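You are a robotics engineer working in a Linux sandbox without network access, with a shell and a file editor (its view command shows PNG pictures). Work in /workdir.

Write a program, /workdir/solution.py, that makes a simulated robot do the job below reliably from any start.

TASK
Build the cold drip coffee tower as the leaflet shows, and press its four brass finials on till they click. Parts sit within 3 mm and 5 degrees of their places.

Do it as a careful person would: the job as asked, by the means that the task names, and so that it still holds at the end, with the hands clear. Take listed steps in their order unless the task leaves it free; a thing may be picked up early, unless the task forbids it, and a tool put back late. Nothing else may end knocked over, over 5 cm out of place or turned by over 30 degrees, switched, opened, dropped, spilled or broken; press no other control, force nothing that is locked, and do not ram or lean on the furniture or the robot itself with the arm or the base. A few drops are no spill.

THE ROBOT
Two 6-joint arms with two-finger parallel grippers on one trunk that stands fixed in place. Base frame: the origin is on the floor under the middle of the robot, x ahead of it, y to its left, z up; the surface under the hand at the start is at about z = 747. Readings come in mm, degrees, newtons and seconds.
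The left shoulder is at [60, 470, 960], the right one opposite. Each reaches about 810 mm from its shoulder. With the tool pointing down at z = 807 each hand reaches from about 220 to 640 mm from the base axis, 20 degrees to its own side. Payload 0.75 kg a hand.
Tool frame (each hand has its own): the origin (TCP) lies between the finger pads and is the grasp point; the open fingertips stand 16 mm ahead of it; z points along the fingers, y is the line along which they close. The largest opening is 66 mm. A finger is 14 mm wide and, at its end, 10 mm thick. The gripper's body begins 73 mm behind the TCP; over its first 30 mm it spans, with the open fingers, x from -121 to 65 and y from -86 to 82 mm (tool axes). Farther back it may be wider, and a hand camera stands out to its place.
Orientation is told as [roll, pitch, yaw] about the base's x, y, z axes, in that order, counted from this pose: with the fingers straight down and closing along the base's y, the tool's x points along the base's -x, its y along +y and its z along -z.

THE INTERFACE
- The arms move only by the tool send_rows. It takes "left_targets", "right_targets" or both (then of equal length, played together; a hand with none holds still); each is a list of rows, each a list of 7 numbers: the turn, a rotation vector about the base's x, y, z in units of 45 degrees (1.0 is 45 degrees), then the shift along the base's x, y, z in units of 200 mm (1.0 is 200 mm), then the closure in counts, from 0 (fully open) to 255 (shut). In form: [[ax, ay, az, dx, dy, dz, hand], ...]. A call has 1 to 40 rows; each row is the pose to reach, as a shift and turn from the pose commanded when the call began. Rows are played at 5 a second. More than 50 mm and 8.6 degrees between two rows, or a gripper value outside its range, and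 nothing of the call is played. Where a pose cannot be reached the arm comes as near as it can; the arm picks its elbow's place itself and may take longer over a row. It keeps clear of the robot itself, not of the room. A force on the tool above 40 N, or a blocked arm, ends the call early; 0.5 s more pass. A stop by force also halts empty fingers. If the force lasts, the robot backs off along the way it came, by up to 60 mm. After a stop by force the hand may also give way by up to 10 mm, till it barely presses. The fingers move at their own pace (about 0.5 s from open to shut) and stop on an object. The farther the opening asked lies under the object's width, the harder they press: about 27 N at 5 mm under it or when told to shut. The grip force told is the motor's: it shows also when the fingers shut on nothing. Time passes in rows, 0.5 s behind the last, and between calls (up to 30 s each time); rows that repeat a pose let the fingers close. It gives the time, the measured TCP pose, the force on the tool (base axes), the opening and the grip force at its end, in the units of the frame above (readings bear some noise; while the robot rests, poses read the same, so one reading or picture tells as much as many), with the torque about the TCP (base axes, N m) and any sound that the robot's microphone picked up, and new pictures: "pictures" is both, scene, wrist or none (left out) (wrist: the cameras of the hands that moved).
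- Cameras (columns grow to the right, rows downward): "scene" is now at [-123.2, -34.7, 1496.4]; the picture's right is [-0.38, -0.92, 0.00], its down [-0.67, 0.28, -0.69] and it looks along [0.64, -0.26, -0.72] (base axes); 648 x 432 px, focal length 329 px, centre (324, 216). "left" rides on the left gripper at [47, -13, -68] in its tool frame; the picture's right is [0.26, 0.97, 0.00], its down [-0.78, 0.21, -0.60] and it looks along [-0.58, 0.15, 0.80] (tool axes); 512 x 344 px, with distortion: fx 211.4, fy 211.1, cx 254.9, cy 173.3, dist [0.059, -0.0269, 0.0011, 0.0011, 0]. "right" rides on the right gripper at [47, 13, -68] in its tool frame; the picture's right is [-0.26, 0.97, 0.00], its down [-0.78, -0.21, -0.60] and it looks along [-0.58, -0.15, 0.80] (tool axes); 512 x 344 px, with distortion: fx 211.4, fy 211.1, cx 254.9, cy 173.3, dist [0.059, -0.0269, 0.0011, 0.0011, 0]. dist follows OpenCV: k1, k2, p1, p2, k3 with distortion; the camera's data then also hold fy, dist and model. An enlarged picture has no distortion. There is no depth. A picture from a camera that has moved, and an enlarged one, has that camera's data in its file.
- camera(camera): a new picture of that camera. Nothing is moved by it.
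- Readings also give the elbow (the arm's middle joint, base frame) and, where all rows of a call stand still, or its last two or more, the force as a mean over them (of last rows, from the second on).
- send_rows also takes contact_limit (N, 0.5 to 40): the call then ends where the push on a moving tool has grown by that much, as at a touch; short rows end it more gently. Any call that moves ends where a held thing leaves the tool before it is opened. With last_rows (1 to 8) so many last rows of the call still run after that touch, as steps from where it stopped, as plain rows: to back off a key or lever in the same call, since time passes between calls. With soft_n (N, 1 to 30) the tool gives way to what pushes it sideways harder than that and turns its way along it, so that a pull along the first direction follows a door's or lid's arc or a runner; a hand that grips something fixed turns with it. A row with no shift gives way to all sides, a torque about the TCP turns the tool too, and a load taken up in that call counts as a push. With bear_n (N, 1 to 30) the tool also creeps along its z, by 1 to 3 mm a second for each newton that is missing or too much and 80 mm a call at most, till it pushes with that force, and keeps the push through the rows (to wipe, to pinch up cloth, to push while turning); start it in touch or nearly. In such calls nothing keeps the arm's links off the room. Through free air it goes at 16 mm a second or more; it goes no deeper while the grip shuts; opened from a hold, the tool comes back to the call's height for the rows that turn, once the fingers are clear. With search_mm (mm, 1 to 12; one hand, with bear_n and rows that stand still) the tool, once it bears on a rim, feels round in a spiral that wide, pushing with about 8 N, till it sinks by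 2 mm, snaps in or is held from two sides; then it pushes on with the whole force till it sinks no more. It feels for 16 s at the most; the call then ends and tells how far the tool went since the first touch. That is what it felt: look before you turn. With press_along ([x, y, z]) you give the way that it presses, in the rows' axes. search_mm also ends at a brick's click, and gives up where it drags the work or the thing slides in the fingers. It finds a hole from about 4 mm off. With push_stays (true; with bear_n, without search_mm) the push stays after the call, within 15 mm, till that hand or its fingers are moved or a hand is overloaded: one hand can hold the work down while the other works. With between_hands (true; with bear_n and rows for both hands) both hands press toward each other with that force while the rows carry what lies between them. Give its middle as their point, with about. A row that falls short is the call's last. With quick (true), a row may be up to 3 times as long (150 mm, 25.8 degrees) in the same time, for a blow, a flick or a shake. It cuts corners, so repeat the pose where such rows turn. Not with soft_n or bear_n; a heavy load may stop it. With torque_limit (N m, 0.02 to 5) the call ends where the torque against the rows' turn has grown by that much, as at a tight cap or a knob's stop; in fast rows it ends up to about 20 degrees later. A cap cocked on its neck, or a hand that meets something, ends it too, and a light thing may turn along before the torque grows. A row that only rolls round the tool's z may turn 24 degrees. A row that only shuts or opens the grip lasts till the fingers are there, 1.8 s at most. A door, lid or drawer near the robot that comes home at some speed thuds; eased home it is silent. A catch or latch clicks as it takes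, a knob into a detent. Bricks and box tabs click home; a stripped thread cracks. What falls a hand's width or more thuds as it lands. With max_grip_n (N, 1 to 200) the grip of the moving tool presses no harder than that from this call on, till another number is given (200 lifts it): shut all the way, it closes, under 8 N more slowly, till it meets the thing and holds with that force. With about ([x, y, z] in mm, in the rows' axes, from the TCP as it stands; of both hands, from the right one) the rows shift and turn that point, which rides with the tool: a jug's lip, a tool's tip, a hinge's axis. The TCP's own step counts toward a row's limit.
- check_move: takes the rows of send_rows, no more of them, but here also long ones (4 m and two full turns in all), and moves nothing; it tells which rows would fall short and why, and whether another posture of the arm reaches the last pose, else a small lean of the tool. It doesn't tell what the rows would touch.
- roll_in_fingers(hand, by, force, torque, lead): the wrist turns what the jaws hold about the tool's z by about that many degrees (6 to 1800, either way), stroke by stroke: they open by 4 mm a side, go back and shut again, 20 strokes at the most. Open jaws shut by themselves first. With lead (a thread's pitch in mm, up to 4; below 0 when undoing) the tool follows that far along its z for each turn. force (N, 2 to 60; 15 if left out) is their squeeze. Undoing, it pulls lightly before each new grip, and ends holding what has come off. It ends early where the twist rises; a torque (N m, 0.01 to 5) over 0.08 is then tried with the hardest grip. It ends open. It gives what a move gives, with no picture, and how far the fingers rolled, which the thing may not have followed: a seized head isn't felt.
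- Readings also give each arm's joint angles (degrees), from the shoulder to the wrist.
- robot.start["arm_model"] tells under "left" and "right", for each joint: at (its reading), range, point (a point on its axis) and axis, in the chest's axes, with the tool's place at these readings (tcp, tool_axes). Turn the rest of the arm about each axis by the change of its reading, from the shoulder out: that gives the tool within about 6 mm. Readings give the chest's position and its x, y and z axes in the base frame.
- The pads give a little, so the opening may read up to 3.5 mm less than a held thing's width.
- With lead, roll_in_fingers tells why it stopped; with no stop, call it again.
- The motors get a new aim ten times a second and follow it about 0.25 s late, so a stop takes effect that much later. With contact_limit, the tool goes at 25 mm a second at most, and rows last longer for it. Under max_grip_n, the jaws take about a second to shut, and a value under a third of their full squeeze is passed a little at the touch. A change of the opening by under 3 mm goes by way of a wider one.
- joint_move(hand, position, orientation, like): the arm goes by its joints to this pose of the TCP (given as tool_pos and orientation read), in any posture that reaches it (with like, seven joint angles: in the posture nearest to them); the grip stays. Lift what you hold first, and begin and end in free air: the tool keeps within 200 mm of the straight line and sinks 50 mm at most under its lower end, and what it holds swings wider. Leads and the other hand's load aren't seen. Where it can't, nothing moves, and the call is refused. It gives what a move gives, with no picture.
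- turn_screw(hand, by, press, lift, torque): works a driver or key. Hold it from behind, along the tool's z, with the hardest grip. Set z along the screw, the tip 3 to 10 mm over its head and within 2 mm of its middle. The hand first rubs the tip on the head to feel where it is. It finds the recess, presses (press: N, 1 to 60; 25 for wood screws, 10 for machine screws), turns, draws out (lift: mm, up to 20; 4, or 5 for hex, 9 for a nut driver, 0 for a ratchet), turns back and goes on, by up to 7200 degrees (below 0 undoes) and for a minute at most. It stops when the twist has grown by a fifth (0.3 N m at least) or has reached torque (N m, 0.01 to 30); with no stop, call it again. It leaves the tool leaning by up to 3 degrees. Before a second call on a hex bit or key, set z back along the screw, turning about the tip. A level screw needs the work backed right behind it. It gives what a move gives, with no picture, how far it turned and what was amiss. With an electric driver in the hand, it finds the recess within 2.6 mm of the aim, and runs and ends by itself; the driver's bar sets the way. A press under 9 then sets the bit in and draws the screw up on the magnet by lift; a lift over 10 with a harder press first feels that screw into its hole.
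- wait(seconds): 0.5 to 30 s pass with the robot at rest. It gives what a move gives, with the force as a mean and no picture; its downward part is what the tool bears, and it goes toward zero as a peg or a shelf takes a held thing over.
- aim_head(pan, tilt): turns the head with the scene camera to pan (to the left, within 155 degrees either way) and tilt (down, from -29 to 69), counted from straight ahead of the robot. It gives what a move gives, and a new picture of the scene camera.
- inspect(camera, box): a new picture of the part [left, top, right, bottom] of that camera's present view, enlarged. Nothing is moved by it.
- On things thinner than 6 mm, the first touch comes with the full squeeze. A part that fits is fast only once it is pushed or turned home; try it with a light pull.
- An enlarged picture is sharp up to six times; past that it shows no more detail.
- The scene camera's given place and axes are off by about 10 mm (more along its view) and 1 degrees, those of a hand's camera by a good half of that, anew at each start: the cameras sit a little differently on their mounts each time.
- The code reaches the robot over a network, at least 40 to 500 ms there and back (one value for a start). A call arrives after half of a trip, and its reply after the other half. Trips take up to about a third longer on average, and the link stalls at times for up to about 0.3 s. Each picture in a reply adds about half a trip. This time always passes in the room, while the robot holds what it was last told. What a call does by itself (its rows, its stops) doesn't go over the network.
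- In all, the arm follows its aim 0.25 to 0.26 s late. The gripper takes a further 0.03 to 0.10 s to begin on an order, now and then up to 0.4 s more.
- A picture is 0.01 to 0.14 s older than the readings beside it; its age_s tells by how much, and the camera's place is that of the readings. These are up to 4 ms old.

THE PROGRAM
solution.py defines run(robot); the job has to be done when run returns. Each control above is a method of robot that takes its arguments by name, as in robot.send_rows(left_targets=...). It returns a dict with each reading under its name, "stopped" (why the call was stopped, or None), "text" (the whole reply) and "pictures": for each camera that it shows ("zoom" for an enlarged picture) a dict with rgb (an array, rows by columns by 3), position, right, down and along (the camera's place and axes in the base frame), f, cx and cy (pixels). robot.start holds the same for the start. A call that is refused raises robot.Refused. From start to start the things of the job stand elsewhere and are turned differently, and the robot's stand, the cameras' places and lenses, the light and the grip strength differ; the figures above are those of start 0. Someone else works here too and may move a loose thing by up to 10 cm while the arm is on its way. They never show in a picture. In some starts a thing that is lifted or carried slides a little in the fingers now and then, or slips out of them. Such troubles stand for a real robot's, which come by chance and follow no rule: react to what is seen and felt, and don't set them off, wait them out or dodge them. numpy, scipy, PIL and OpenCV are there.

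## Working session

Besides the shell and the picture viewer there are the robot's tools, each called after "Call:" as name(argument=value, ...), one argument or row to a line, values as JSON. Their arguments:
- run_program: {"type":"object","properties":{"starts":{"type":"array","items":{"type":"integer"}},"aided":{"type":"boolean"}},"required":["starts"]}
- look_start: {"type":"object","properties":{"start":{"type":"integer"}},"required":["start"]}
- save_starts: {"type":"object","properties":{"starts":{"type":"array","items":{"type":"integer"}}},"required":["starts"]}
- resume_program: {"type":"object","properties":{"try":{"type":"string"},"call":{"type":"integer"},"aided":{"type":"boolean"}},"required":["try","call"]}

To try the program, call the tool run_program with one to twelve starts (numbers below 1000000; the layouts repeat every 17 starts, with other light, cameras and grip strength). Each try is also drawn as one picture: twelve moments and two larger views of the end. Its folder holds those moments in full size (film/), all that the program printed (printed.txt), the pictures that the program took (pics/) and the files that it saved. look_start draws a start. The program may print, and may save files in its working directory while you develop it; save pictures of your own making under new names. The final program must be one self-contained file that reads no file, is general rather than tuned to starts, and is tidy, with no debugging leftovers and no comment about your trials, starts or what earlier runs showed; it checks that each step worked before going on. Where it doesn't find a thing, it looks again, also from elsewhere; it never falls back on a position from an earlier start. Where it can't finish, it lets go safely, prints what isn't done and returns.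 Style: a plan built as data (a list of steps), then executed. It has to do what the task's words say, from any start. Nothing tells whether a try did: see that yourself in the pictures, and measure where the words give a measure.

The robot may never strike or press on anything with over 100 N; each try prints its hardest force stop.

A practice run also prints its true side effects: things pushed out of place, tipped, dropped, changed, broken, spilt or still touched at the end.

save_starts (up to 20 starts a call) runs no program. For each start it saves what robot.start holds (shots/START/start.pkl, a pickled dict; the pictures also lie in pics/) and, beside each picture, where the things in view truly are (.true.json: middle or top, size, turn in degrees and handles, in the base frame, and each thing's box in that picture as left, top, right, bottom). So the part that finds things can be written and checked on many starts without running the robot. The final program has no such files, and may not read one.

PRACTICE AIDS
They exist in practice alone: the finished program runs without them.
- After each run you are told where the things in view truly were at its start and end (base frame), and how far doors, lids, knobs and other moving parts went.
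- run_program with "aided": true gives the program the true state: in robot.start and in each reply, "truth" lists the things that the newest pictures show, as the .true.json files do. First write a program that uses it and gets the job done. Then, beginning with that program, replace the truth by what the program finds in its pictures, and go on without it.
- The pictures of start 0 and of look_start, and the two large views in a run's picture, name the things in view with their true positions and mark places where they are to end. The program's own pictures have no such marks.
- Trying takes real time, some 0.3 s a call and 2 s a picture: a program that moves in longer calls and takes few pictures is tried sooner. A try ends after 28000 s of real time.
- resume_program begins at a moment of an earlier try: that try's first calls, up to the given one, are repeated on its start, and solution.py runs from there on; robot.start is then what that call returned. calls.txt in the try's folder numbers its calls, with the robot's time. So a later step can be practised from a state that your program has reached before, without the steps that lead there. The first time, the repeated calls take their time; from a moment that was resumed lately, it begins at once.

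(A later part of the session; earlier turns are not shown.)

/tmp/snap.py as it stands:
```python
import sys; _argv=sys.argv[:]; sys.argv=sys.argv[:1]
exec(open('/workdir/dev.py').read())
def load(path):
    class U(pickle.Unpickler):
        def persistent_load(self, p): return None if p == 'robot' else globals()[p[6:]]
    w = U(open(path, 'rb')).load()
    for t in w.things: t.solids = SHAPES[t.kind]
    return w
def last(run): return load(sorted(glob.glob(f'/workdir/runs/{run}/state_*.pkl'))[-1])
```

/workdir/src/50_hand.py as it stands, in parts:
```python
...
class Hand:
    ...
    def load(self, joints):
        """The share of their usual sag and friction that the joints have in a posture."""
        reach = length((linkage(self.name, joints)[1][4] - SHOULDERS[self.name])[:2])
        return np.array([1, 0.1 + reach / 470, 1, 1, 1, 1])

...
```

```bash
cd /workdir; cat src/70_planner.py src/75_looking.py src/77_again.py
```

```text
# ---------------------------------------------------------------- choosing grasps and paths

# A way to hold a part: its width there, the height on it that the fingertips reach down to, how far aside from
# its axis, how far ahead of the tool's point the fingers take it, and how little it is liked.
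Grip = namedtuple("Grip", "width floor aside ahead cost")
GRIPS = {
    "carafe": [Grip(58, 20, 0, 6, 0), Grip(58, 30, 0, 8, 1), Grip(44, 56, 0, 12, 3)],
    "long pillar": [Grip(17, 68, 0, 6, 0), Grip(17, 81, 0, 8, 0.5), Grip(19, 97, 0, 11, 1.5), Grip(17, 60, 0, 12, 3)],
    "short pillar": [Grip(17, 36, 0, 6, 0), Grip(17, 44, 0, 9, 0.5), Grip(19, 57, 0, 11, 1.5), Grip(17, 36, 0, 12, 3)],
    "plate": [Grip(42, floor, side, 7, cost) for side in (-42, 42) for floor, cost in ((-3, 0), (2, 2))],
    "chamber": [Grip(44, 60, 0, 9, 0), Grip(56, 46, 0, 11, 1.5), Grip(44, 33, 0, 9, 1)],
    "filter": [Grip(12.6, 39.5, 0, 12, 0)],
    "finial": [Grip(17.4, 3, 0, 11, 0), Grip(17.4, 5, 0, 13, 3)],
    "jar": [Grip(58, 68, 0, 6, 0), Grip(58, 77, 0, 8, 0.5)],
    "lid": [Grip(22, 15.5, 0, 11, 0)],
    "needle": [Grip(17, 93, 0, 9, 0), Grip(17, 95, 0, 12, 3)],
}
# For a part that stands, lies or is upside down: the tool's tilts from its axis, the rolls, and the handiest tilt.
APPROACHES = [
    ([0, 10, 20, 28, 35, 41, 46, 50, 54, 58, 62, 67, 73, 79], [0], 20),
    ([8, 15, 22, 30, 38, 46, 54, 62, 70, 79, 90, 101, 112, 122, 132, 142], [0, 180], 65),
    ([112, 118, 124, 130, 137, 145, 152], [0, 180], 130),
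]
SPINS = [pose(turn=spin * Z) for spin in range(0, 360, 10)]
Stance = namedtuple("Stance", "cost frame joints jaw", defaults=[None] * 3)
Move = namedtuple("Move", "cost hand part grip tilt grasp jaw seat", defaults=[None] * 7)


def skin(solids, step):
    """Points spread over some solids."""
    points = []
    for solid in solids:
        if isinstance(solid, Turned):
            points += [edge for edge, _ in solid.edges(1e3 * X, step)]
        else:
            pairs = itertools.combinations(solid.corners, 2)
            points += [np.linspace(start, end, int(length(end - start) / step) + 2) for start, end in pairs]
    points = np.vstack(points)
    return points[np.unique(np.round(points / step * 1.5), axis=0, return_index=True)[1]]


@functools.lru_cache(maxsize=None)
def gripper_skin(hand, opening):
    """Points on a gripper, and the room that each of them needs."""
    pads = grid((-7, 2, 10), (0, 10), (0, 8, 16)) + Y * opening / 2
    points = np.vstack([pads, pads * (1, -1, 1), skin(fingers(opening), 8), skin(housing(hand), 18)])
    return points, np.interp(points[:, 2], (-200, -66, -45, 0), (15, 4, 3, 0.7))


def room(points, scene, floor=TABLE):
    """How far each point is from the table and from all that stands in a scene, up to 60 mm."""
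    gaps = np.minimum(points[:, 2] - floor, 60)
    for solids, frame in scene:
        local = carry(inverse(frame), points)
        low, high = local.min(0) - 60, local.max(0) + 60
        for solid in solids:
            least, most = solid.corners.min(0), solid.corners.max(0)
            if (least < high).all() and (most > low).all():
                near = ((local > least - 60) & (local < most + 60)).all(1)
                gaps[near] = np.minimum(gaps[near], solid.distance(local[near]))
    return gaps


def arm_points(hand, joints, points, needs):
    """Where some points of the tool and the forearm are in a posture, with the room that they need."""
    elbow, _, wrist = linkage(hand.name, joints)[1][2:5]
    return np.vstack([carry(hand.pose(joints=joints), points), np.linspace(elbow, wrist, 8)]), np.r_[needs, [34] * 8]


def upright(frame):
    return frame[2, 2] > 0.9


def grasps(hand, part, failures):
    """The tool's poses in the frame of a part that it holds, each as a move that costs what speaks against it."""
    tilts, rolls, handiest = APPROACHES[round(lean_of(part.pose()) / 90)]
    for grip, tilt, roll in itertools.product(GRIPS[part.kind], tilts, rolls):
        grasp = pose((0, grip.aside, 0), attitude(0, tilt) @ rotation(roll * Z)) @ pose((-PAD_X, 0, -grip.ahead))
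        grasp = shifted(grasp, Z * (grip.floor - carry(grasp, fingers(0)[0].corners[:4])[:, 2].min()))
        grudge = sum(2 * np.exp(-abs(tilt - failure.tilt) / 25) for failure in failures
                     if failure.hand is hand and failure.part is part)
        yield Move(grip.cost + ((tilt - handiest) / 35) ** 2 + grudge, hand, part, grip, tilt, grasp)


def strain(hand, joints):
    """How awkward a posture is: stretched out, twisted, or with a straight wrist."""
    if joints is None or (joints < JOINT_RANGE[:, 0]).any() or (joints > JOINT_RANGE[:, 1]).any():
        return np.inf
    bend, twist, pitch, roll = joints[2] - ELBOW_OFFSET, *np.abs(joints[3:])
    if pitch < 7:
        return np.inf
    return (24 / bend) ** 3 + (twist / 55) ** 4 + (16 / pitch) ** 3 + (roll / 120) ** 2 + np.exp((joints[1] - 67) / 2)


def within_reach(hand, frame, grasp):
    """A quick test that the wrist is near enough to the shoulder; at upright parts the tool never faces backward."""
    tool = frame @ grasp
    wrist = tool[:3, 3] - WRIST_TO_TOOL * tool[:3, 2] - SHOULDERS[hand.name]
    facing = wrist[:2] @ (tool[:2, 2] - tool[:2, 0]) if upright(frame) else -tool[2, 2] - 0.3
    return wrist @ wrist < 612 ** 2 and facing > 0


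def stances(hand, kind, frame, grasp, rise):
    """The ways to have the tool at a part and to rise from there, over the part's like-looking turns."""
    found = []
    for spin in SPINS[::9 if kind == "plate" else 1]:
        spun = frame @ spin
        if not within_reach(hand, spun, grasp):
            continue
        joints = hand.joints_at(spun @ grasp)
        if strain(hand, joints) < np.inf:
            raised = hand.joints_at(shifted(spun @ grasp, rise * Z))
            if strain(hand, raised) < np.inf and raised[4] * joints[4] > 0:
                found.append(Stance(0.7 * strain(hand, joints) + 0.3 * strain(hand, raised), spun, joints))
    return sorted(found, key=lambda stance: stance.cost)


def roomiest(hand, options, grip, scene, bound=np.inf):
    """The best of some stances, with the opening for it, counting how near the gripper comes to anything."""
    best = Stance(bound)
    for stance in options:
        for gap, dislike in ((16, 0), (7, 1.5), (4, 3)):
            if stance.cost + dislike >= best.cost:
                break
            jaw = min(grip.width + gap, FULL_OPENING)
            points, needs = gripper_skin(hand.name, jaw)
            places, needed = arm_points(hand, stance.joints, points, needs)
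            spare, depths = room(places, scene) - needed, np.r_[points[:, 2], [-np.inf] * 8]
            if spare[depths < -72].min() < 0:
                break
            crowding = 2 * np.exp(-spare[depths > -20].min() / 2) + 6 * np.exp(-spare[depths <= -20].min() / 6)
            if spare.min() > 0 and stance.cost + dislike + crowding < best.cost:
                best = stance._replace(cost=stance.cost + dislike + crowding, jaw=jaw)
    return best


def plan_move(world, parts, seats, absent=()):
    """The best hand, part and grasp for taking one of some parts to the seat that is farthest for that hand."""
    options, kind, absent = [], parts[0].kind, [*world.hands.values(), *absent]
    for hand in world.hands.values():
        seat = max(seats, key=lambda seat: length(seat.pose()[:3, 3] - SHOULDERS[hand.name]))
        release = shifted(seat.pose(), seat.fall * Z)
        for move in (move for part in parts for move in grasps(hand, part, world.failures)):
            picks = stances(hand, kind, move.part.pose(), move.grasp, 60)
            puts = picks and stances(hand, kind, release, move.grasp, seat.entry - seat.fall + 20)
            if puts:
                options.append((move._replace(seat=seat), picks, puts))
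    best, scene = Move(np.inf), world.scene(absent)
    for move, picks, puts in sorted(options, key=lambda option: option[0].cost + option[1][0].cost + option[2][0].cost):
        pick = roomiest(move.hand, picks, move.grip, scene, best.cost - move.cost - puts[0].cost)
        if pick.frame is not None:
            after = world.scene([*absent, move.part]) + [Placed(move.part.solids, move.seat.pose())]
            put = roomiest(move.hand, puts, move.grip, after, best.cost - move.cost - pick.cost)
            if put.frame is not None:
                grasp = inverse(move.part.pose()) @ pick.frame @ move.grasp
                best = move._replace(cost=move.cost + pick.cost + put.cost, grasp=grasp, jaw=pick.jaw)
    return best if best.hand else None


def raised_to(hand, joints, level):
    """A posture with the tool lifted to a level, drawn toward the shoulder as far as that needs."""
    tool = hand.pose(joints=joints)
    inward = unit((SHOULDERS[hand.name] - tool[:3, 3]) * (1, 1, 0))
    for back in range(0, 200, 10):
        raised = hand.joints_at(shifted(tool, Z * max(level - tool[2, 3], 0) + inward * back))
        if raised is not None and raised[2] > JOINT_RANGE[2, 0] + 2 and raised[4] < JOINT_RANGE[4, 1]:
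            return raised
    return joints


def route(world, hand, goal):
    """Postures that lead to a goal, only as high as is needed to pass everything with room to spare."""
    points, needs = gripper_skin(hand.name, round(hand.opening))
    if hand.held:
        load = carry(inverse(hand.pose()) @ hand.held.pose(), skin(hand.held.solids, 12))
        points, needs = np.vstack([points, load]), np.r_[needs, np.zeros(len(load))]
    scene, best = world.scene([hand, hand.held]), (-np.inf, None)
    for level in (0, 880, 930, 980, 1030, 1080, 1140, 1200):
        corners = [hand.joints, raised_to(hand, hand.joints, level), raised_to(hand, goal, level), goal]
        path = [hand.joints]
        for start, end in zip(corners, corners[1:]):
            step = difference(linkage(hand.name, end)[0], linkage(hand.name, start)[0])
            count = max(length(step[:3]) / 30, length(step[3:]) / 7, np.abs(end - start).max() / 8)
            path += list(np.linspace(start, end, int(count + 0.95) + 1)[1:])
        places, needed = zip(*(arm_points(hand, joints, points, needs) for joints in path))
        spare = (room(np.vstack(places), scene).reshape(len(path), -1) - needed)[:, :-8].min(1)
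        spare = np.minimum(spare, (np.array(places)[..., 2].min(1) - TABLE - 50) / 2)
        track = np.array(places)[:, 0, :2]
        wanted = np.minimum(*(spare[end] + 0.4 * length(track - track[end]) for end in (0, -1)))
        best = max(best, ((spare - np.minimum(wanted, 22)).min(), path[1:] or [goal]), key=lambda option: option[0])
        if best[0] > -1.5:
            break
    before = best[1][-2] if len(best[1]) > 1 else hand.joints
    return best[1][:-1] + [before + share * (goal - before) for share in (0.55, 0.85, 1)]


def rise(hand, by, free=True):
    """Takes the tool up, straight if it can."""
    hand.glide(hand.pose(joints=raised_to(hand, hand.joints, hand.pose()[2, 3] + by)), 40, free)


def travel(world, hand, tool):
    """Takes the tool through free air to a pose, gently if it holds something."""
    hand.follow(route(world, hand, hand.reach(tool)), 18 if hand.held else 45)


# ---------------------------------------------------------------- looking from the hands

def parking(hand):
    return pose((230, 1.06 * SHOULDERS[hand.name][1], 1030), TOOL_DOWN)


def park(world, hand):
    if length((parking(hand) - hand.pose())[:3, 3]) > 40:
        travel(world, hand, parking(hand))


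def watching(world, hand, height):
    """A pose of an idle hand in which its camera has a side view of the tower at a height."""
    tower = world.all_of("base")[0].pose()[:3, 3]
    outward = unit((SHOULDERS[hand.name] - tower) * (1, 1, 0))
    return pose([*(tower + 300 * outward)[:2], max(height + 110, 950)], attitude(bearing(-outward), 42))


def stand_by(world, hand, height, work=None):
    """Has an idle hand watch the tower, or parks it if the other is there or is to work there, at a pose."""
    def body(of, joints):
        return arm_points(of, joints, *gripper_skin(of.name, FULL_OPENING))

    busy, tool = world.other(hand), watching(world, hand, height)
    postures = [busy.joints]
    if work is not None:
        postures += [busy.reach(work), raised_to(busy, busy.reach(work), work[2, 3] + 100)]
    mine, needs = body(hand, joints_for(hand.name, tool))
    for theirs, their_needs in (body(busy, joints) for joints in postures):
        if (cdist(mine, theirs) - needs[:, None] - their_needs).min() < 45:
            tool = parking(hand)
    if length(tool[:3, 3] - hand.pose()[:3, 3]) > 40:
        hand.follow(route(world, hand, joints_for(hand.name, tool)), 45)
    if hand.closure:
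        hand.open_to(FULL_OPENING)


def look_round(world, hand, point, radius=200):
    """A wide look from a hand, which teaches both where its arm is and where the things are."""
    return world.look(hand.name, [hand, *world.near(point, radius)])


def look_closely(world, hand, part, point):
    """Looks at a part and what is round a point through all cameras; the clearest view of the part counts first."""
    centre = (middle(part) + point) / 2
    radius = 35 + length(corners_of([Placed(part.solids, part.pose())]) - centre).max()
    views = [world.picture(camera, centre, radius) for camera in (world.other(hand).name, "scene")]
    views, qualities = list(filter(None, views + [world.picture(hand.name)])), {}
    for view, thing in itertools.product(views, world.near(point, 130)):
        if thing is not part and (quality := world.fit(view, thing)) is not None:
            qualities[thing] = max(quality, qualities.get(thing, -1))
    merits = {view: world.fit(view, part, np.inf) or 0 for view in views}
    qualities[part] = max(merits.values())
    for view in sorted(views, key=merits.get, reverse=True):
        world.fit(view, part, max(SEEN, qualities[part] / 2))
    return qualities


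def learn_arms(world):
    """Looks at the kit from a few postures of each arm, since the joints' readings are off by degrees."""
    base = world.all_of("base")[0]
    for hand in world.hands.values():
        stand_by(world, hand, TABLE)
        world.calibrate(hand)
        world.look(hand.name, [base])
        for swing, tilt in ((0, 28), (25, 8), (-25, 40)):
            tool = hand.pose()
            heading = bearing(base.pose()[:3, 3] - SHOULDERS[hand.name])
            travel(world, hand, pose(tool[:3, 3], attitude(heading + swing, tilt)))
            look_round(world, hand, base.pose()[:3, 3], 330)
    world.belief.freeze(world.hands["right"].own[[0, 6, 7]])


def vantage(world, hand, point, swing):
    """A free pose in which a hand's camera looks down at a point: from above, or swung round from a side."""
    outward = rotation(swing * Z) @ unit((point - SHOULDERS[hand.name]) * (1, 1, 0))
    points, scene = gripper_skin(hand.name, FULL_OPENING)[0], world.scene([*world.hands.values(), hand.held])
    for back in range(140 if swing else 40, 300, 40):
        tool = pose([*(point - back * outward)[:2], max(point[2] + 190, 1035)], attitude(bearing(outward), 10))
        if strain(hand, hand.joints_at(tool)) < 2 and room(carry(tool, points), scene).min() > 50:
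            return tool
    return None


def views_from_above(world, point, radius, swings=(0,)):
    """Enlarged views round a point from each hand that gets near it, the other being out of the way."""
    hands = sorted(world.hands.values(), key=lambda hand: length(SHOULDERS[hand.name] - point))
    for swing, hand in itertools.product(swings, hands):
        if (tool := vantage(world, hand, point, swing)) is not None:
            park(world, world.other(hand))
            travel(world, hand, tool)
            look_round(world, hand, point)
            if view := world.picture(hand.name, point, radius):
                yield view


def view_from_head(world, point, radius):
    for hand in world.hands.values():
        park(world, hand)
    return world.picture("scene", point, radius)


def views_behind(world):
    """Views of what tall things hide from the head, each with the area to search in it."""
    for thing in [thing for kind in ("rack", "chamber", "stand", "carafe") for thing in world.all_of(kind)]:
        point = np.r_[middle(thing)[:2] + (60, 0), TABLE]
        for view in views_from_above(world, point, 190):
            yield view, around(point, 190)


def find_hidden(world):
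    """Looks from the hands for what the head has not found."""
    for view, area in views_behind(world) if lacking(world) else ():
        take_stock(world, view, area)
        if not lacking(world):
            return


# ---------------------------------------------------------------- finding a thing again

# How far from upright a part may lean when it has fallen over.
FALLEN = {"carafe": [90, 180], "long pillar": [89.5], "short pillar": [89], "chamber": [78, 90, 180], "filter": [105.5],
          "finial": [90], "jar": [90, 180], "needle": [86.5]}
STANDING, ASKEW = [5, 5, 0.3, 0.1, 0.1, 3], [4, 4, 4, 4, 4, 3]
WORTH_A_LOOK = 0.22


def fallen(thing, lean):
    """The pose in which a thing rests at a lean, with its middle over the origin."""
    points = carry(pose(turn=lean * Y), skin(thing.solids, 3))
    return pose((-(points[:, 0].min() + points[:, 0].max()) / 2, 0, -points[:, 2].min()), lean * Y)


def rests(thing):
    """The poses in which a thing may stand, by itself or on its holder, or lie; each with the yaws that differ."""
    heights = {0} | {at[2] for parts in LAID_OUT.values() for kind, at in parts if kind == thing.kind}
    yaws = ROUND if isinstance(thing.solids[0], Turned) else SQUARE if thing.kind in ("base", "plate") else ANY_WAY
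    return ([(pose(height * Z), yaws) for height in heights]
            + [(fallen(thing, lean), ANY_WAY if lean < 180 else ROUND) for lean in FALLEN.get(thing.kind, [])])


def floors(world, area):
    """The table and the high boards within an area, each as its level and its part of that area."""
    yield TABLE, area
    for thing in world.all_of("stand") + list(filter(world.uses, world.all_of("plate"))):
        centre = np.repeat(middle(thing)[:2], 2)
        overlap = np.clip(area, centre - 85, centre + 85)
        if (overlap[1::2] > overlap[::2]).all():
            yield top_of(thing), overlap


def borne(sight, thing, place):
    """Where a thing that seems to be at a place truly rests, as it may lie on a board; None if it can't be there."""
    points = skin(thing.solids, 8)
    core, round_things = (points + points.mean(0)) / 2, [it for it in sight.scene if isinstance(it.solids[0], Turned)]
    ray = sight.frame[:3, 3] - carry(place, points.mean(0))
    for lift in range(0, 27, 2) if room(carry(place, core), round_things).min() > 0 else ():
        lifted = shifted(place, ray / ray[2] * lift)
        if (gap := room(carry(lifted, points), sight.scene).min()) > -3:
            return lifted if gap < 4 and room(carry(lifted, core), sight.scene).min() > -1 else None
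    return None


def grouped(family, rest):
    """A thing in some rest, with all that stands on it."""
    return [Placed(member.solids, rest @ inverse(family[0].pose()) @ member.pose()) for member in family]


def judge(sight, family, place):
    """How well a picture bears out that a thing is at about a pose."""
    origin = pose(carry(place, corners_of(grouped(family[:1], pose())).mean(0)))
    return polish(sight, grouped(family, inverse(origin) @ place), origin, True)


def guesses(world, sight, family, area):
    """The poses that one picture suggests for a thing: where it was believed or bound to be, and all over an area."""
    thing = family[0]
    hunches = [thing.pose()] + [move.seat.pose() for move in world.failures if move.part is thing]
    finds = [judge(sight, family, place)._replace(pose=place) for place in hunches]
    for (rest, yaws), (level, part_of_area) in itertools.product(rests(thing), floors(world, area)):
        for find in search(sight, grouped(family, rest), part_of_area, yaws, level, 6):
            if find.merit > WORTH_A_LOOK / 2 and (place := borne(sight, thing, find.pose @ rest)) is not None:
                finds.append(find._replace(pose=place))
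    return sorted(finds, key=lambda find: -find.merit)


def joint_merit(sights, family, place):
    """How well all pictures that could show a thing at a pose agree on it; it takes two of them."""
    merits = [max(find.merit, 0.01) for find in (judge(sight, family, place) for sight in sights) if find.shown > 0.4]
    return np.exp(np.log(merits).mean()) if len(merits) > 1 else 0


def pin_down(world, family, point):
    """Looks at a point from three places. If they agree that a thing is there, and on how it rests, that is noted."""
    thing = family[0]
    radius = 45 + length(corners_of(grouped(family, pose()))).max() / 2
    sights = [world.sight(view, family) for view in filter(None, [view_from_head(world, point, radius)])]
    for view in itertools.islice(views_from_above(world, point, radius, (0, 45, -45)), 2):
        sights.append(world.sight(view, family))
    places = [find.pose for sight in sights for find in guesses(world, sight, family, around(point, 30))[:4]]
    merit, place, _ = max((Find(joint_merit(sights, family, place), place) for place in places),
                          key=lambda find: find.merit, default=Find(0, None))
    if merit < merit_needed(thing.kind) - 0.15:
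        return False
    if length((place - thing.pose())[:3, 3]) > 10:
        thing.parent = None
        world.failures.clear()
    thing.put(place, STANDING if lean_of(place) + place[2, 3] - TABLE < 1 else ASKEW, thing.parent)
    for sight in (sights[-1], sights[0])[:1 + (sights[0].view.camera == "scene")]:
        world.fit(sight.view, thing, GLIMPSED)
    return True


def outlooks(world, point):
    """Views from one place after another for something last seen at a point, each with the area to search in it."""
    if view := view_from_head(world, point, 160):
        yield view, around(point, 160)
    for view in views_from_above(world, point, 190):
        yield view, around(point, 190)
    for hand in world.hands.values():
        park(world, hand)
    yield panorama(world, *HEAD_AIMS[0]), around(point, 400)
    yield from views_behind(world)


def find_again(world, thing):
    """Searches for a thing that was moved or has fallen, and for what stands on it."""
    family, tried = [thing] + [other for other in world.things if other.parent is thing], [np.zeros(3)]
    for view, area in outlooks(world, np.r_[middle(thing)[:2], TABLE]):
        for merit, place, _ in guesses(world, world.sight(view, family), family, area)[:3]:
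            point = carry(inverse(thing.pose()), middle(thing)) @ place[:3, :3].T + place[:3, 3]
            if merit > WORTH_A_LOOK and length(point - tried).min() > 25:
                if pin_down(world, family, point):
                    return
                tried.append(point)
    raise Setback(f"the {thing.kind} can't be found")


def find_missing(world):
    while world.missing:
        find_again(world, world.missing[0])
        world.missing.pop(0)
```

```bash
cd /workdir; cat src/80_steps.py src/90_plan.py
```

```text
# ---------------------------------------------------------------- picking and placing

# A place for a part: what it then rides with, a function that tells its pose, how far the part slides in, how far
# above its rest it is let go because the fingers can't follow, and whether it must click.
Seat = namedtuple("Seat", "carrier pose entry fall clicks", defaults=[0, False])
NUDGED = np.array([1.0, 1.0, 0, 0, 0, 0.5])
SHAKEN = [0.3, 0.3, 0.05, 0.12, 0.12, 0.2]
RELEASED = np.array([2.0, 2.0, 2.0, 2.0, 2.0, 1.5])
SEATED = [0.8, 0.8, 0.3, 0.5, 0.5, 0.8]
SELF_STANDING = [kind for kind in GRIPS if kind not in ("jar", "needle")]
RIGHTS_ITSELF = {"filter": 38, "carafe": 28}  # from leans like these
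SECOND_GUESSES = [(0, 0, 0), (0, 0, 0), (1.5, 0, 0), (-1.5, 0, 0), (0, 1.5, 0), (0, -1.5, 0)]


def seat_at(frame, entry=0, carrier=None):
    local = inverse(carrier.pose()) @ frame if carrier else frame
    return Seat(carrier, lambda: carrier.pose() @ local if carrier else local, entry)


def misplacement(part, seat):
    """How far a part is from its seat: aside, above, and by how many degrees."""
    gap = inverse(seat.pose()) @ part.pose()
    yaw = abs((bearing(gap[:, 0]) + 45) % 90 - 45) if part.kind == "plate" else 0
    return length((part.pose() - seat.pose())[:2, 3]), (part.pose() - seat.pose())[2, 3], max(lean_of(gap), yaw)


def leeway(seat):
    """How far above its seat a part may seem to be, and yet be home rather than on the rim."""
    return np.clip(0.6 * seat.entry, 2.5, 4)


def is_home(part, seat):
    aside, above, lean = misplacement(part, seat)
    return aside < 4 and above < leeway(seat) and (lean < 5 or seat.clicks)


def centring(seat):
    """A shift within a seat's play that leads toward the place which the base sets, lest small offsets add up."""
    if seat.carrier is None or seat.carrier.kind != "base":
        return np.zeros(3)
    base = seat.carrier.pose()
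    offsets = np.array([(0, 0), *PINS]) - carry(inverse(base), seat.pose()[:3, 3])[:2]
    offset = base[:3, :2] @ min(offsets, key=length) * (1, 1, 0)
    return unit(offset) * min(1.3 * length(offset), 2.0)


def miss(world, thing):
    world.missing.append(thing)
    raise Setback(f"the {thing.kind} is not where it was")


def unsettle(world, holder):
    """A holder and what stands on it may have shifted within their play."""
    if holder:
        holder.loosen(holder.pose(), NUDGED * (0.3 if holder.kind == "base" else 1))
        for thing in world.things:
            if thing.parent is holder:
                thing.loosen(thing.pose(), SHAKEN)


def pick(world, move):
    """Comes down over a part under the eye of the hand's camera, grips it and lifts it."""
    hand, part, holder = move.hand, move.part, move.part.parent

    def goal(above=0.0):
        return shifted(part.pose() @ move.grasp, above * Z)

    def confirm(qualities):
        if qualities.get(part, SEEN) < SEEN:
            part.loosen(part.pose(), [3, 3, 0.3, 1, 1, 1])
            if world.look(hand.name, [part], GLIMPSED).get(part, 0) < GLIMPSED:
                miss(world, holder if qualities.get(holder, 1) < SEEN / 2 else part)

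    hand.open_to(move.jaw)
    clear = top_of(part) - goal()[2, 3] + 20
    travel(world, hand, hand.pose(joints=raised_to(hand, hand.reach(goal(clear)), goal(clear + 25)[2, 3])))
    confirm(look_round(world, hand, middle(part)))
    hand.settle(goal(clear), across=1.0, upward=4)
    confirm(world.look(hand.name, [hand, part]))
    hand.settle(goal(clear), across=1.0, upward=4)
    hand.glide(goal(4))
    world.look(hand.name, [hand, part])
    for _ in range(3):
        hand.settle(goal(), across=0.8, upward=0.8, tries=4)
        hand.relax()
        if (gap := length((goal() - hand.pose())[:3, 3])) < 3.5:
            break
    if gap > 8:
        raise Setback(f"the fingers can't get at the {part.kind}")
    hand.close_on(move.grip.width)
    if abs(hand.opening - move.grip.width + 1.5) > 5:
        hand.open_to(move.jaw)
        miss(world, part)
    hand.take(part, move.grip)
    rise(hand, 60, False)
    unsettle(world, holder)
    hand.doubt_hold(0.5)
    world.look(hand.name, [part])


def press_home(world, hand, clicks):
    """Presses a held part down ever harder, till there is a click."""
    for force in (1, 3, 5, 7, 9, 11):
        if world.clicks == clicks and hand.force[2] < 30:
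            hand.press(force, hand.held.pose()[:3, 3])


def insert(world, hand, seat, spin):
    """Lines a held part up over its seat and lowers it; where it lands on a rim, it is lifted and tried again."""
    part, clicks, hover = hand.held, world.clicks, seat.fall or 3

    def goal(above, aside=(0, 0, 0)):
        return shifted(seat.pose() @ spin, above * Z + aside) @ inverse(part.pose()) @ hand.pose()

    def foot():
        return carry(inverse(hand.pose()), part.pose()[:3, 3])

    def height():
        return misplacement(part, seat)[1]

    def look(doubt):
        hand.doubt_hold(doubt)
        return look_closely(world, hand, part, seat.pose()[:3, 3])

    watched = seat.pose()[2, 3] + seat.entry
    stand_by(world, world.other(hand), watched, goal(seat.fall))
    travel(world, hand, goal(seat.entry + 20))
    stand_by(world, world.other(hand), watched, goal(seat.fall))
    qualities = look(1.5)
    if qualities[part] < SEEN and look(4)[part] < SEEN:
        raise Setback(f"the {part.kind} can't be seen in the fingers")
    landmarks = [quality for thing, quality in qualities.items() if seat.carrier in (thing, thing.parent)]
    if seat.carrier and max(landmarks, default=1) < SEEN:
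        miss(world, seat.carrier)
    for aside in SECOND_GUESSES:
        hand.settle(goal(seat.entry + 8), foot(), 1.0, 3.0)
        look(0.2)
        hand.settle(goal(seat.entry + 3.5, aside), foot(), 0.5, 2.0)
        if not seat.clicks:
            hand.glide(goal(hover, aside), 15 + seat.entry / 4, False)
            if height() < (hover + seat.entry) / 2 + 1:
                aside = centring(seat)
                hand.settle(goal(hover, aside), foot(), 0.6, 1.5, 3, False)
        for depth in () if seat.fall else (2, 6, 8):
            if height() > 1 and world.clicks == clicks:
                hand.glide(goal(-depth, aside), 20, False)
        if seat.clicks and height() < seat.entry - 3:
            press_home(world, hand, clicks)
        if seat.clicks and world.clicks > clicks:
            if height() > 4:
                hand.glide(goal(0), 20, False)
            return
        unsettle(world, seat.carrier)
        look(0.7)
        if height() < leeway(seat) + 1.3 * seat.fall and not seat.clicks:
            return
        hand.relax()
        rise(hand, seat.entry + 12 - height(), False)
    raise Setback(f"the {part.kind} won't go in")


def sits_right(world, hand, part, seat):
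    """Looks at a part that was let go: None if it is not seen in its seat, else whether it is home and level."""
    if look_closely(world, hand, part, middle(part))[part] < SEEN:
        return None
    return not seat.carrier or is_home(part, seat)


def place(world, hand, seat):
    """Sets a held part into a seat, lets go, and checks how it sits."""
    part, release = hand.held, shifted(seat.pose(), seat.fall * Z)
    options = stances(hand, part.kind, release, inverse(part.pose()) @ hand.pose(), seat.entry - seat.fall + 20)
    if not options:
        raise Setback(f"the {part.kind} lies badly in the fingers")
    scene = world.scene([*world.hands.values(), part]) + [Placed(part.solids, seat.pose())]
    stance = roomiest(hand, options, hand.grip, scene)
    spin = inverse(release) @ (options[0] if stance.frame is None else stance).frame
    insert(world, hand, seat, spin)
    if not seat.fall:
        hand.relax()
    hand.open_to(hand.grip.width + 5 if seat.fall or stance.frame is None else stance.jaw)
    hand.held = None
    part.put(seat.pose() @ spin, RELEASED, seat.carrier)
    rise(hand, top_of(part) - hand.pose()[2, 3] + 40 + seat.fall)
    unsettle(world, seat.carrier)
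    if not sits_right(world, hand, part, seat):
        stand_by(world, hand, top_of(part))
        part.put(seat.pose() @ spin, 2 * RELEASED, seat.carrier)
        verdict = sits_right(world, hand, part, seat)
        if verdict is None:
            miss(world, part)
        if not verdict:
            raise Setback(f"the {part.kind} does not sit right")
    if seat.carrier:
        part.assume(seat.pose() @ spin, SEATED)


def recover(world):
    """After a setback: lets things come to rest, notes what has slipped out, and gives the hands room."""
    world.call("wait", seconds=2)
    for hand in world.hands.values():
        if hand.held and hand.opening < 3:
            print(f"The {hand.held.kind} has slipped out.")
            hand.held.put(hand.held.pose(), ON_TABLE)
            world.missing.append(hand.held)
            hand.held = None
        points = carry(hand.pose(), gripper_skin(hand.name, round(hand.opening))[0])
        if room(points, world.scene([*world.hands.values(), hand.held, *world.missing])).min() < 20:
            rise(hand, 45, False)
        if hand.flipped():
            rise(hand, 100, False)
        hand.jump(hand.reach(hand.pose()) if hand.flipped() else hand.joints)


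def transfer(world, move):
    """Picks a part up and sets it into its seat; if that fails twice, it goes back where it was."""
    hand, part = move.hand, move.part
    home = seat_at(part.pose(), move.seat.entry if part.parent else 0, part.parent)
    stand_by(world, world.other(hand), move.seat.pose()[2, 3] + move.seat.entry, part.pose() @ move.grasp)
    world.failures.append(move)
    pick(world, move)
    for seat in (move.seat, move.seat, home):
        try:
            find_missing(world)
            place(world, hand, seat)
            if seat is move.seat:
                world.failures.clear()
            return seat is move.seat
        except Setback as setback:
            if not hand.held or hand.opening < 3 or seat is home:
                raise
            print(f"Setback: {setback}.")
            recover(world)


def free_places(world, part, rest):
    """Handy poses on the table for a part in some rest, best first: roomy, and neither at it nor at the tower."""
    tower = world.all_of("base")[0].pose()[:3, 3]
    spots = grid(range(300 if upright(rest) else 340, 520, 20), tower[1] + np.arange(-340, 341, 20), [TABLE])
    points = spots[:, None] + carry(rest, skin(part.solids, 20))
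    free = room(points.reshape(-1, 3), world.scene([*world.hands.values(), part]), 0).reshape(len(spots), -1).min(1)
    way = length(spots - part.pose()[:3, 3])
    costs = way / 10 - free + 100 * (length(spots - tower) < 170) + 100 * (way < 60)
    finds = [Find(-cost, shifted(rest, spot)) for cost, spot in zip(costs[free > 20], spots[free > 20])]
    return [find.pose for find in distinct(finds, 65)[:18]]


def places_aside(world, part):
    """Where a part may be left for a while: standing if it can, else tilted so that it rights itself, else lying."""
    if part.kind in SELF_STANDING:
        yield from free_places(world, part, pose())
    for yaw in (35, -35) if part.kind in RIGHTS_ITSELF and not upright(part.pose()) else ():
        yield from free_places(world, part, pose(turn=yaw * Z) @ fallen(part, RIGHTS_ITSELF[part.kind]))[:3]
    for yaw in (0, 70, -70, 180) if part.kind in FALLEN else ():
        yield from free_places(world, part, pose(turn=yaw * Z) @ fallen(part, FALLEN[part.kind][0]))[:3]
    if lean_of(part.pose()) > 150:
        yield from free_places(world, part, fallen(part, 180))


def ease(world, part, absent=()):
    """What it costs to grasp a part and to set it down again just there."""
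    move = plan_move(world, [part], [seat_at(part.pose())], absent)
    return move.cost if move else np.inf


def plan_aside(world, part, seats=()):
    """A move that takes a part to a free place, if possible to one from which some seats can be reached; or None."""
    first, imagined = None, copy.copy(part)
    for place in places_aside(world, part) if ease(world, part) < np.inf else ():
        if move := plan_move(world, [part], [seat_at(place)]):
            first, imagined.pose = first or move, move.seat.pose
            if not seats or not upright(place):
                break
            if plan_move(world, [imagined], seats, [part]):
                return move
    return first


def in_the_way(world, part):
    """The few loose things, if any, whose absence would make a part clearly easier to grasp."""
    loose = [thing for thing in world.near(middle(part), 180)
             if thing.kind in SELF_STANDING and thing is not part and not world.uses(thing)]
    nearest = sorted(loose, key=lambda thing: length(middle(thing) - middle(part)))[:4]
    groups = [group for count in range(3) for group in itertools.combinations(nearest, count)]
    return min(groups, key=lambda group: ease(world, part, group) + 3 * len(group))


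def set_aside(world, part, seats=()):
    """Takes a part to a free place, for a better grasp from there or to have it out of the way."""
    move = plan_aside(world, part, seats)
    if move is None:
        raise Setback(f"no way was found to grasp the {part.kind}")
    return transfer(world, move)


def put_down(world, hand):
    """Lowers what a hand can't get rid of otherwise onto a free place, and lets go there."""
    part = hand.held
    if part is None:
        return
    hand.doubt_hold(4)
    world.look(hand.name, [part])
    grasp = inverse(part.pose()) @ hand.pose()
    options = (stances(hand, part.kind, place, grasp, 50) for place in places_aside(world, part))
    for stance, *_ in itertools.islice(filter(None, options), 1):
        tool = hand.pose(joints=stance.joints)
        travel(world, hand, shifted(tool, 40 * Z))
        hand.glide(shifted(tool, -2 * Z), 20, False)
        hand.relax()
        hand.open_to(FULL_OPENING)
        hand.held = None
        part.put(stance.frame, ASKEW)
        rise(hand, top_of(part) - tool[2, 3] + 40)
# ---------------------------------------------------------------- the plan

# A step of the leaflet: its part, the earlier step whose parts carry it, the points on each of those where it rests,
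# and how far below such a point the part's own foot lies; the rest is as for a seat. A plate lies across all supports.
Step = namedtuple("Step", "name part on points sink entry fall clicks", defaults=[0, False])
PLAN = [
    Step("carafe", "carafe", "base", [(0, 0, BASE_TOP)], sink=0, entry=4),
    Step("long pillars", "long pillar", "base", [(*at, BASE_TOP) for at in PINS], sink=0, entry=15.2),
    Step("lower plate", "plate", "long pillars", [(0, 0, LONG)], sink=0, entry=25.5),
    Step("coffee chamber", "chamber", "lower plate", [(0, 0, PLATE)], sink=44.5, entry=44.5),
    Step("filter", "filter", "coffee chamber", [(0, 0, 21.6)], sink=0, entry=52.4, fall=18),
    Step("short pillars", "short pillar", "long pillars", [(0, 0, LONG + PLATE)], sink=0, entry=15.5),
    Step("upper plate", "plate", "short pillars", [(0, 0, SHORT)], sink=0, entry=18.5),
    Step("finials", "finial", "short pillars", [(0, 0, SHORT + PLATE)], sink=0, entry=8.5, clicks=True),
    Step("water jar", "jar", "upper plate", [(0, 0, PLATE)], sink=32, entry=32),
    Step("lid", "lid", "water jar", [(0, 0, 92)], sink=7, entry=7),
    Step("needle", "needle", "lid", [(0, 0, 26)], sink=91.4, entry=91.4),
]
SPARE_TRIES, AWKWARD = 9, 10


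def seat_across(base, supports, point, step):
    def locate():
        points = np.array([carry(support.pose(), point) for support in supports])
        spokes = (points - points.mean(0)) @ base.pose()[:3, :3] @ (1, 1j, 0)
        yaw = np.angle(-(spokes ** 4).sum(), deg=True) / 4 if len(points) > 1 else 0
        return pose(points.mean(0) - step.sink * Z, base.pose()[:3, :3] @ rotation(yaw * Z))

    return Seat(base, locate, step.entry, step.fall, step.clicks)


def free_seats(world, step):
    supports, done = world.built[step.on], world.built.setdefault(step.name, [])
    groups = [supports] if step.part == "plate" else [[support] for support in supports]
    seats = [seat_across(world.built["base"][0], group, point, step) for group in groups for point in step.points]
    return [seat for seat in seats if all(misplacement(part, seat)[0] > 20 for part in done)]


def loose_parts(world, step):
    return [part for part in world.all_of(step.part) if not world.uses(part)]


def shut_in(world):
    """Rehearses the plan in thought, and tells which small parts it would find no good grasp for when they are due."""
    trial, blocked = copy.deepcopy(world, {id(world.robot): None}), []
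    for step in PLAN if not lacking(world) else ():
        while (parts := loose_parts(trial, step)) and (seats := free_seats(trial, step)):
            part, seat = parts[0], seats[0]
            if step.part in ("chamber", "filter", "finial", "lid"):
                move = plan_move(trial, parts, seats)
                part, seat = (move.part, move.seat) if move else (part, seat)
                if not move or move.cost > AWKWARD:
                    blocked.append(world.things[trial.things.index(part)])
            part.put(seat.pose(), SEATED, seat.carrier)
            trial.built[step.name].append(part)
    return blocked


def bring(world, step):
    """Takes one more part of a step toward its seat. Tells whether that completes the step."""
    parts, seats = loose_parts(world, step), free_seats(world, step)
    if not seats:
        return True
    if not parts:
        for hand in world.hands.values():
            park(world, hand)
        survey(world)
        find_hidden(world)
        raise Setback(f"a {step.part} had not been found")
    for part, seat in itertools.product(parts, seats):
        if is_home(part, seat) and not seat.clicks:
            part.put(part.pose(), SEATED, seat.carrier)
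            world.built[step.name].append(part)
            return False
        if length(part.pose()[:3, 3] - seat.pose()[:3, 3]) < 30:
            parts, seats = [part], [seat]
    moves = (plan_move(world, parts, choice) for choice in [seats] + [[seat] for seat in seats[:-1]])
    move = next(filter(None, moves), None)
    blockers = in_the_way(world, move.part if move else parts[0]) if not move or move.cost > AWKWARD else ()
    if detour := next(filter(None, (plan_aside(world, thing) for thing in blockers)), None):
        transfer(world, detour)
    elif move is None:
        set_aside(world, parts[0], seats[:1])
    elif transfer(world, move):
        world.built[step.name].append(move.part)
    return not free_seats(world, step)


def persist(world, tries, action, *arguments):
    """Repeats an action till it tells that it is done, recovering from setbacks."""
    upset = False
    for _ in range(tries):
        try:
            if upset:
                recover(world)
            for hand in world.hands.values():
                put_down(world, hand)
            find_missing(world)
            upset = False
            if action(world, *arguments):
                return
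        except Setback as setback:
            print(f"Setback: {setback}.")
            upset = True
    raise Setback("there were too many setbacks")


def prepare(world):
    """Gets the arms out of the picture, finds the kit, and moves parts away that the tower would shut in."""
    for hand in world.hands.values():
        rise(hand, 1010 - hand.pose()[2, 3], False)
        hand.jump(joints_for(hand.name, parking(hand)))
    survey(world)
    world.built["base"] = world.all_of("base")
    if not world.built["base"]:
        raise Setback("the tower's base was not found")
    learn_arms(world)
    find_hidden(world)
    for part in shut_in(world):
        with contextlib.suppress(Setback):
            persist(world, 3, set_aside, part)


def run(robot):
    cv2.setNumThreads(1)
    world, to_do = World(robot), list(PLAN)
    try:
        prepare(world)
        while to_do:
            persist(world, len(free_seats(world, to_do[0])) + SPARE_TRIES, bring, to_do[0])
            to_do.pop(0)
        print("The tower is built.")
    except Setback as setback:
        print(f"Giving up, as {setback}. Not done: {', '.join(step.name for step in to_do)}.")
    for hand in world.hands.values():
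        with contextlib.suppress(Setback):
            put_down(world, hand)
            park(world, hand)
```

```bash
cd /workdir; cat dbg.py; cat dev.py; ls shots/0 shots/0/pics; cat /tmp/pan.py | head -50; python3 - <<'E'
import json,glob
for s in range(17):
    f=glob.glob(f'shots/{s}/**/*scene*.true.json',recursive=True)[0]
    d=json.load(open(f))
    th=d if isinstance(d,list) else d.get('things',d)
    if s==0: print(th[0] if isinstance(th,list) else list(th.items())[:2])
E
```

```text
# ================= development logging =================
import os, time, pickle, traceback
np.set_printoptions(precision=1, suppress=True, linewidth=200)
os.makedirs('ov', exist_ok=True)
_LOG = open('log.txt', 'w'); _S = dict(n=0, k=0, t=0, w=None, fits=[])
def L(*a): print(*a, file=_LOG, flush=True)
_call = World.call
def call(self, control, **k):
    _S['w'] = self
    try: r = _call(self, control, **k)
    except Setback as e: L('REFUSED', e); raise
    _S['n'] += 1; _S['t'] = r.get('t', _S['t'])
    if 'left_tool_pos' in r:
        hs = [h for h in HANDS if h + '_targets' in k or k.get('hand') == h]
        extra = [l for l in r['text'].split('\n') if not l.startswith(('t:', 'left', 'right', 'chest', 'head', 'truth'))]
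        L(f"#{_S['n']} t{_S['t']:.0f} {control[:4]}", *[f"{h[0]} x{len(k.get(h + '_targets', []))} p{self.hands[h].pose()[:3, 3]} F{self.hands[h].force} g{self.hands[h].opening} {r[h + '_grasp_force']}" for h in hs], r['stopped'] or '', str(extra)[:200] if extra else '')
    if r.get('truth'): _S['truth'] = r['truth']
    return r
World.call = call
_D = []
_send = Hand.send
def send(self, commands, *a, **o):
    q0 = self.joints.copy(); t0 = _S['t']; c0 = self.command.copy()
    r = _send(self, commands, *a, **o)
    _D.append(dict(n=_S['n'], hand=self.name, q0=q0, q=self.joints.copy(), c0=c0, cs=np.array(commands), t=_S['t'], F=self.force, T=r[self.name + '_ft_torque'], held=self.held and self.held.kind, path=_S.pop('path', None), free=_S.pop('free', None), ways=self.ways.copy(), sag=self.sag.copy()))
    return r
Hand.send = send
_follow = Hand.follow
def follow(self, path, stride=FINE_STRIDE, free=True):
    _S['path'], _S['free'] = np.array(path), free
    return _follow(self, path, stride, free)
Hand.follow = follow
_fit = World.fit
def fit(self, view, body, needed=SEEN, rough=True):
    before = inverse(self.cameras[view.camera].pose()) @ body.pose()
    q = _fit(self, view, body, needed, rough)
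    if q is not None and needed < 9:
        d = inverse(before) @ inverse(self.cameras[view.camera].pose()) @ body.pose()
        view.__dict__.setdefault('fits', []).append((body, q, length(d[:3, 3]), length(turn_of(d))))
    return q
World.fit = fit
_picture = World.picture
def _flush(self):
    for v in _S.pop('views', []):
        fits = getattr(v, 'fits', [])
        if not fits: continue
        k = 2 if v.size[0] < 700 else 1
        im = cv2.resize(v.rgb[:, :, ::-1].clip(0, 255).astype(np.uint8), None, fx=k, fy=k, interpolation=cv2.INTER_CUBIC)
        B = self.bodies(); fr = self.cameras[v.camera].pose()
        for o in v.outlines(fr, self.scene(), [B.index(f[0]) for f in fits if f[0] in B], 8).values():
            off, wt = v.edge_offsets(o, 2)
            for p, a, b in zip(o.pixels, off, wt): cv2.circle(im, tuple(int(x) for x in ((p + .5) * k - .5) * 16), 22, (0, 255, 0) if b > .3 and abs(a) < 1 else (0, 0, 255), -1, cv2.LINE_AA, 4)
        cv2.imwrite(f"ov/{v.n:04d}_{v.camera}.jpg", im, [1, 88])
        L(f"  [{v.n}] {v.camera} f{v.focal[0]:.0f}:", ' '.join(f"{getattr(b, 'kind', 'hand')[:5].strip()} {q:.2f}/{d:.1f}/{a:.1f}" for b, q, d, a in fits))
def picture(self, *a):
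    v = _picture(self, *a)
    if v is not None: v.n = _S['n']; _S.setdefault('views', []).append(v)
    return v
World.picture = picture
_look = World.look
def look(self, *a):
    r = _look(self, *a); _flush(self); return r
World.look = look
def _wrap(name, info=lambda *a: ''):
    f = globals()[name]
    def g(*a, **k):
        L(f">> {name} {info(*a)} (cpu {time.process_time():.0f})")
        try: return f(*a, **k)
        except Setback as e: L('!! Setback in', name, e); raise
        finally: _flush(_S['w'])
    globals()[name] = g
import sys, types, io, resource
class _P(pickle.Pickler):
    def persistent_id(self, o):
        if o is _S['w'].robot: return 'robot'
        if isinstance(o, type) and globals().get(o.__name__) is o and o.__module__ == __name__: return 'class ' + o.__name__
    def reducer_override(self, o):
        if isinstance(o, World): o = copy.copy(o); o.failures = []
        if type(o).__module__ == __name__ and not isinstance(o, (type, tuple)):
            d = dict(o.__dict__)
            if isinstance(o, View): d['rgb'] = None; d['blurred'] = {}
            return (object.__new__, (type(o),), d)
        return NotImplemented
def _snap(w):
    _P(open(f"state_{_S['n']:04d}.pkl", 'wb')).dump(w); return ''
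def _load(path, robot):
    class U(pickle.Unpickler):
        def persistent_load(self, p): return robot if p == 'robot' else globals()[p[6:]]
    w = U(open(path, 'rb')).load()
    for t in w.things: t.solids = SHAPES[t.kind]
    w.failures = []
    return w
def RESUME(path):
    global prepare
    World.__init__ = lambda self, robot: setattr(self, 'robot', robot)
    def prepare(world):
        w = _load('/workdir/runs/' + path, world.robot); world.__dict__ = w.__dict__; _S['w'] = world; _S['n'] = int(path[-8:-4])
        for h in world.hands.values(): h.world = world
_wrap('bring', lambda w, s: s.name + _snap(w))
_wrap('find_again', lambda w, t: t.kind + _snap(w))
_wrap('in_the_way', lambda w, t: t.kind)
_wrap('find_hidden')
_wrap('set_aside', lambda w, t, *a: t.kind + _snap(w))
_wrap('pick', lambda w, m: f"{m.part.kind} {m.hand.name} tilt {180 - lean_of(m.grasp):.0f} h {m.grip.floor} jaw {m.jaw} cost {m.cost:.1f} at {m.part.pose()[:3, 3]}")
_wrap('place', lambda w, h, s: _S.update(seat=s) or f"{h.held.kind} seat {s.pose()[:3, 3]}")
_las = look_closely
def look_closely(world, hand, part, point):
    r = _las(world, hand, part, point); p = part.pose(); _flush(world)
    L(f"  == {'held' if hand.held else 'FREE'} {part.kind} q{r.get(part, -1):.2f} part-seat {(p - _S['seat'].pose())[:3, 3]} lean {lean_of(p):.1f} corr {world.belief.mean[part.own]}"); return r
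_search = search
def search(*a, **k):
    r = _search(*a, **k)
    if not _S.get('quiet'): L('  search', a[0].view.camera, ' '.join(f'{f.merit:.2f}{f.pose[:2, 3].round()}' for f in r[:5]))
    return r
def _tell(p): return f"{p[:3, 3].round()}L{lean_of(p):.0f}"
_guesses = guesses
def guesses(world, sight, *a):
    _S['quiet'] = 1; r = _guesses(world, sight, *a); _S['quiet'] = 0
    L(f'  guesses [{sight.view.n}]', sight.view.camera, ' '.join(f'{f.merit:.2f}{_tell(f.pose)}' for f in r[:5]), f'(cpu {time.process_time():.0f})'); return r
_joint = joint_merit
def joint_merit(sights, family, place):
    r = _joint(sights, family, place); L(f'    joint {r:.2f}', _tell(place)); return r
_pin = pin_down
def pin_down(world, family, point):
    L('>> pin_down', point); r = _pin(world, family, point); _flush(world); L('  == pinned', r, _tell(family[0].pose())); return r
_run = run
def run(robot):
    try: _run(robot)
    except Exception as e: print(traceback.format_exc()[-400:] if not isinstance(e, Setback) else f'END {e}'); L(traceback.format_exc())
    w = _S['w']; _snap(w); pickle.dump(_D, open('moves.pkl', 'wb')); print('calls', _S['n'], 't', _S['t'], 'cpu', round(time.process_time()), 'MB', resource.getrusage(0).ru_maxrss // 1024)
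    for h in w.hands.values(): L(h.name, 'offsets', w.belief.mean[h.own[:9]], 'sag', h.sag.round(2).tolist(), h.friction.round(2).tolist())
import os; os.environ['OMP_NUM_THREADS']='1'; os.environ['OPENBLAS_NUM_THREADS']='1'
import glob,pickle,time,json,sys
for _f in sorted(glob.glob('/workdir/src/[0-9]*.py')): exec(compile(open(_f).read(),_f,'exec'))
np.set_printoptions(precision=2,suppress=True,linewidth=170); cv2.setNumThreads(1); A=np.array
def overlay(v,frame,scene,k=1,gamma=1,outl=None):
    im=cv2.resize((255*(v.rgb[:,:,::-1]/255.)**gamma).astype(np.uint8),None,fx=k,fy=k,interpolation=cv2.INTER_CUBIC)
    for o in (outl or v.outlines(frame,scene,range(len(scene)))).values():
        off,w=v.edge_offsets(o,2)
        for p,a,b in zip(o.pixels,off,w): cv2.circle(im,tuple(int(x) for x in ((p+.5)*k-.5)*16),12,(0,255,0) if b>.3 and abs(a)<1 else (0,0,255),-1,cv2.LINE_AA,4)
    return im
def truth(s): return json.load(open(f'/workdir/shots/{s}/pics/000_scene.true.json'))['things']
shots/0:
pics
start.pkl

shots/0/pics:
000_left.json
000_left.png
000_left.true.json
000_right.json
000_right.png
000_right.true.json
000_scene.json
000_scene.png
000_scene.true.json
exec(open('/tmp/snap.py').read())
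def pic(run,n):
    f=glob.glob(f'/workdir/runs/{run}/pics/{n:03d}_*.png')[0]; d=json.load(open(f[:-3]+'json')); d['rgb']=cv2.imread(f)[:,:,::-1].copy(); return d
def pano(run,n=None):
    if n is None: n=int(sorted(glob.glob(f'/workdir/runs/{run}/pics/*_zoom.png'))[0].split('/')[-1][:3])-1
    ov=pic(run,n); step=round(ov['f']*.24); x,y=324,216
    boxes = [[int(x + 3 * step * (i - 1)), int(y + 2 * step * (j - 1)), int(x + 3 * step * i), int(y + 2 * step * j)] for j in (0, 1) for i in (0, 1)]
    return View('scene',stitched(ov,[pic(run,n+k) for k in (1,2,3,4)],boxes))
{'name': 'tower base', 'centre': [418.0, -111.0, 765.0], 'size': [150.0, 150.0, 36.0], 'yaw': 102.0, 'tilt': 0, 'foot_top_z': [747.0, 783.0], 'box': [239, 236, 314, 302]}
```

```bash
cd /workdir; python3 - <<'E'
import json,glob,collections
r=collections.defaultdict(list)
for s in range(17):
    d=json.load(open(f'shots/{s}/pics/000_scene.true.json'))['things']
    for t in d:
        r[t['name']].append((s,t['centre'][:2],t['yaw']))
for k,v in r.items():
    if any(w in k for w in ('base','rack','stand','rail','leaf','plate')):
        print(k, [ (int(c[0]),int(c[1]),int(y)) for s,c,y in v])
print(list(r))
E
cat /tmp/snap.py
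```

```text
tower base [(418, -111, 102), (477, 60, -69), (436, -54, 14), (430, -30, -90), (488, 68, -146), (424, 63, 36), (459, 74, -180), (431, -8, 76), (444, 68, -166), (432, 21, -92), (444, -13, 0), (474, 4, -105), (423, 17, 1), (467, -13, -74), (425, -40, 155), (474, -47, 71), (538, 1, -99)]
square wooden plate [(385, 72, -88), (545, 78, -88), (480, 244, -83), (639, 263, -83), (385, 179, -86), (545, 191, -86), (374, 247, -98), (532, 226, -98), (367, 279, -97), (526, 260, -97), (408, 306, -89), (568, 310, -89), (440, 244, -92), (600, 239, -92), (408, 184, -87), (568, 192, -87), (452, 250, -91), (612, 246, -91), (438, 208, -89), (598, 210, -89), (392, 227, -91), (552, 224, -91), (394, 259, -103), (550, 223, -103), (432, 245, -104), (587, 206, -104), (445, 179, -87), (605, 187, -87), (377, 182, -89), (537, 184, -89), (396, 142, -92), (556, 137, -92), (386, 236, -98), (544, 212, -98)]
['tower base', 'long pillar', 'short pillar', 'square wooden plate', 'small glass carafe', 'coffee chamber', 'white filter', 'blue water jar', 'wooden jar lid']
import sys; _argv=sys.argv[:]; sys.argv=sys.argv[:1]
exec(open('/workdir/dev.py').read())
def load(path):
    class U(pickle.Unpickler):
        def persistent_load(self, p): return None if p == 'robot' else globals()[p[6:]]
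    w = U(open(path, 'rb')).load()
    for t in w.things: t.solids = SHAPES[t.kind]
    return w
def last(run): return load(sorted(glob.glob(f'/workdir/runs/{run}/state_*.pkl'))[-1])
```

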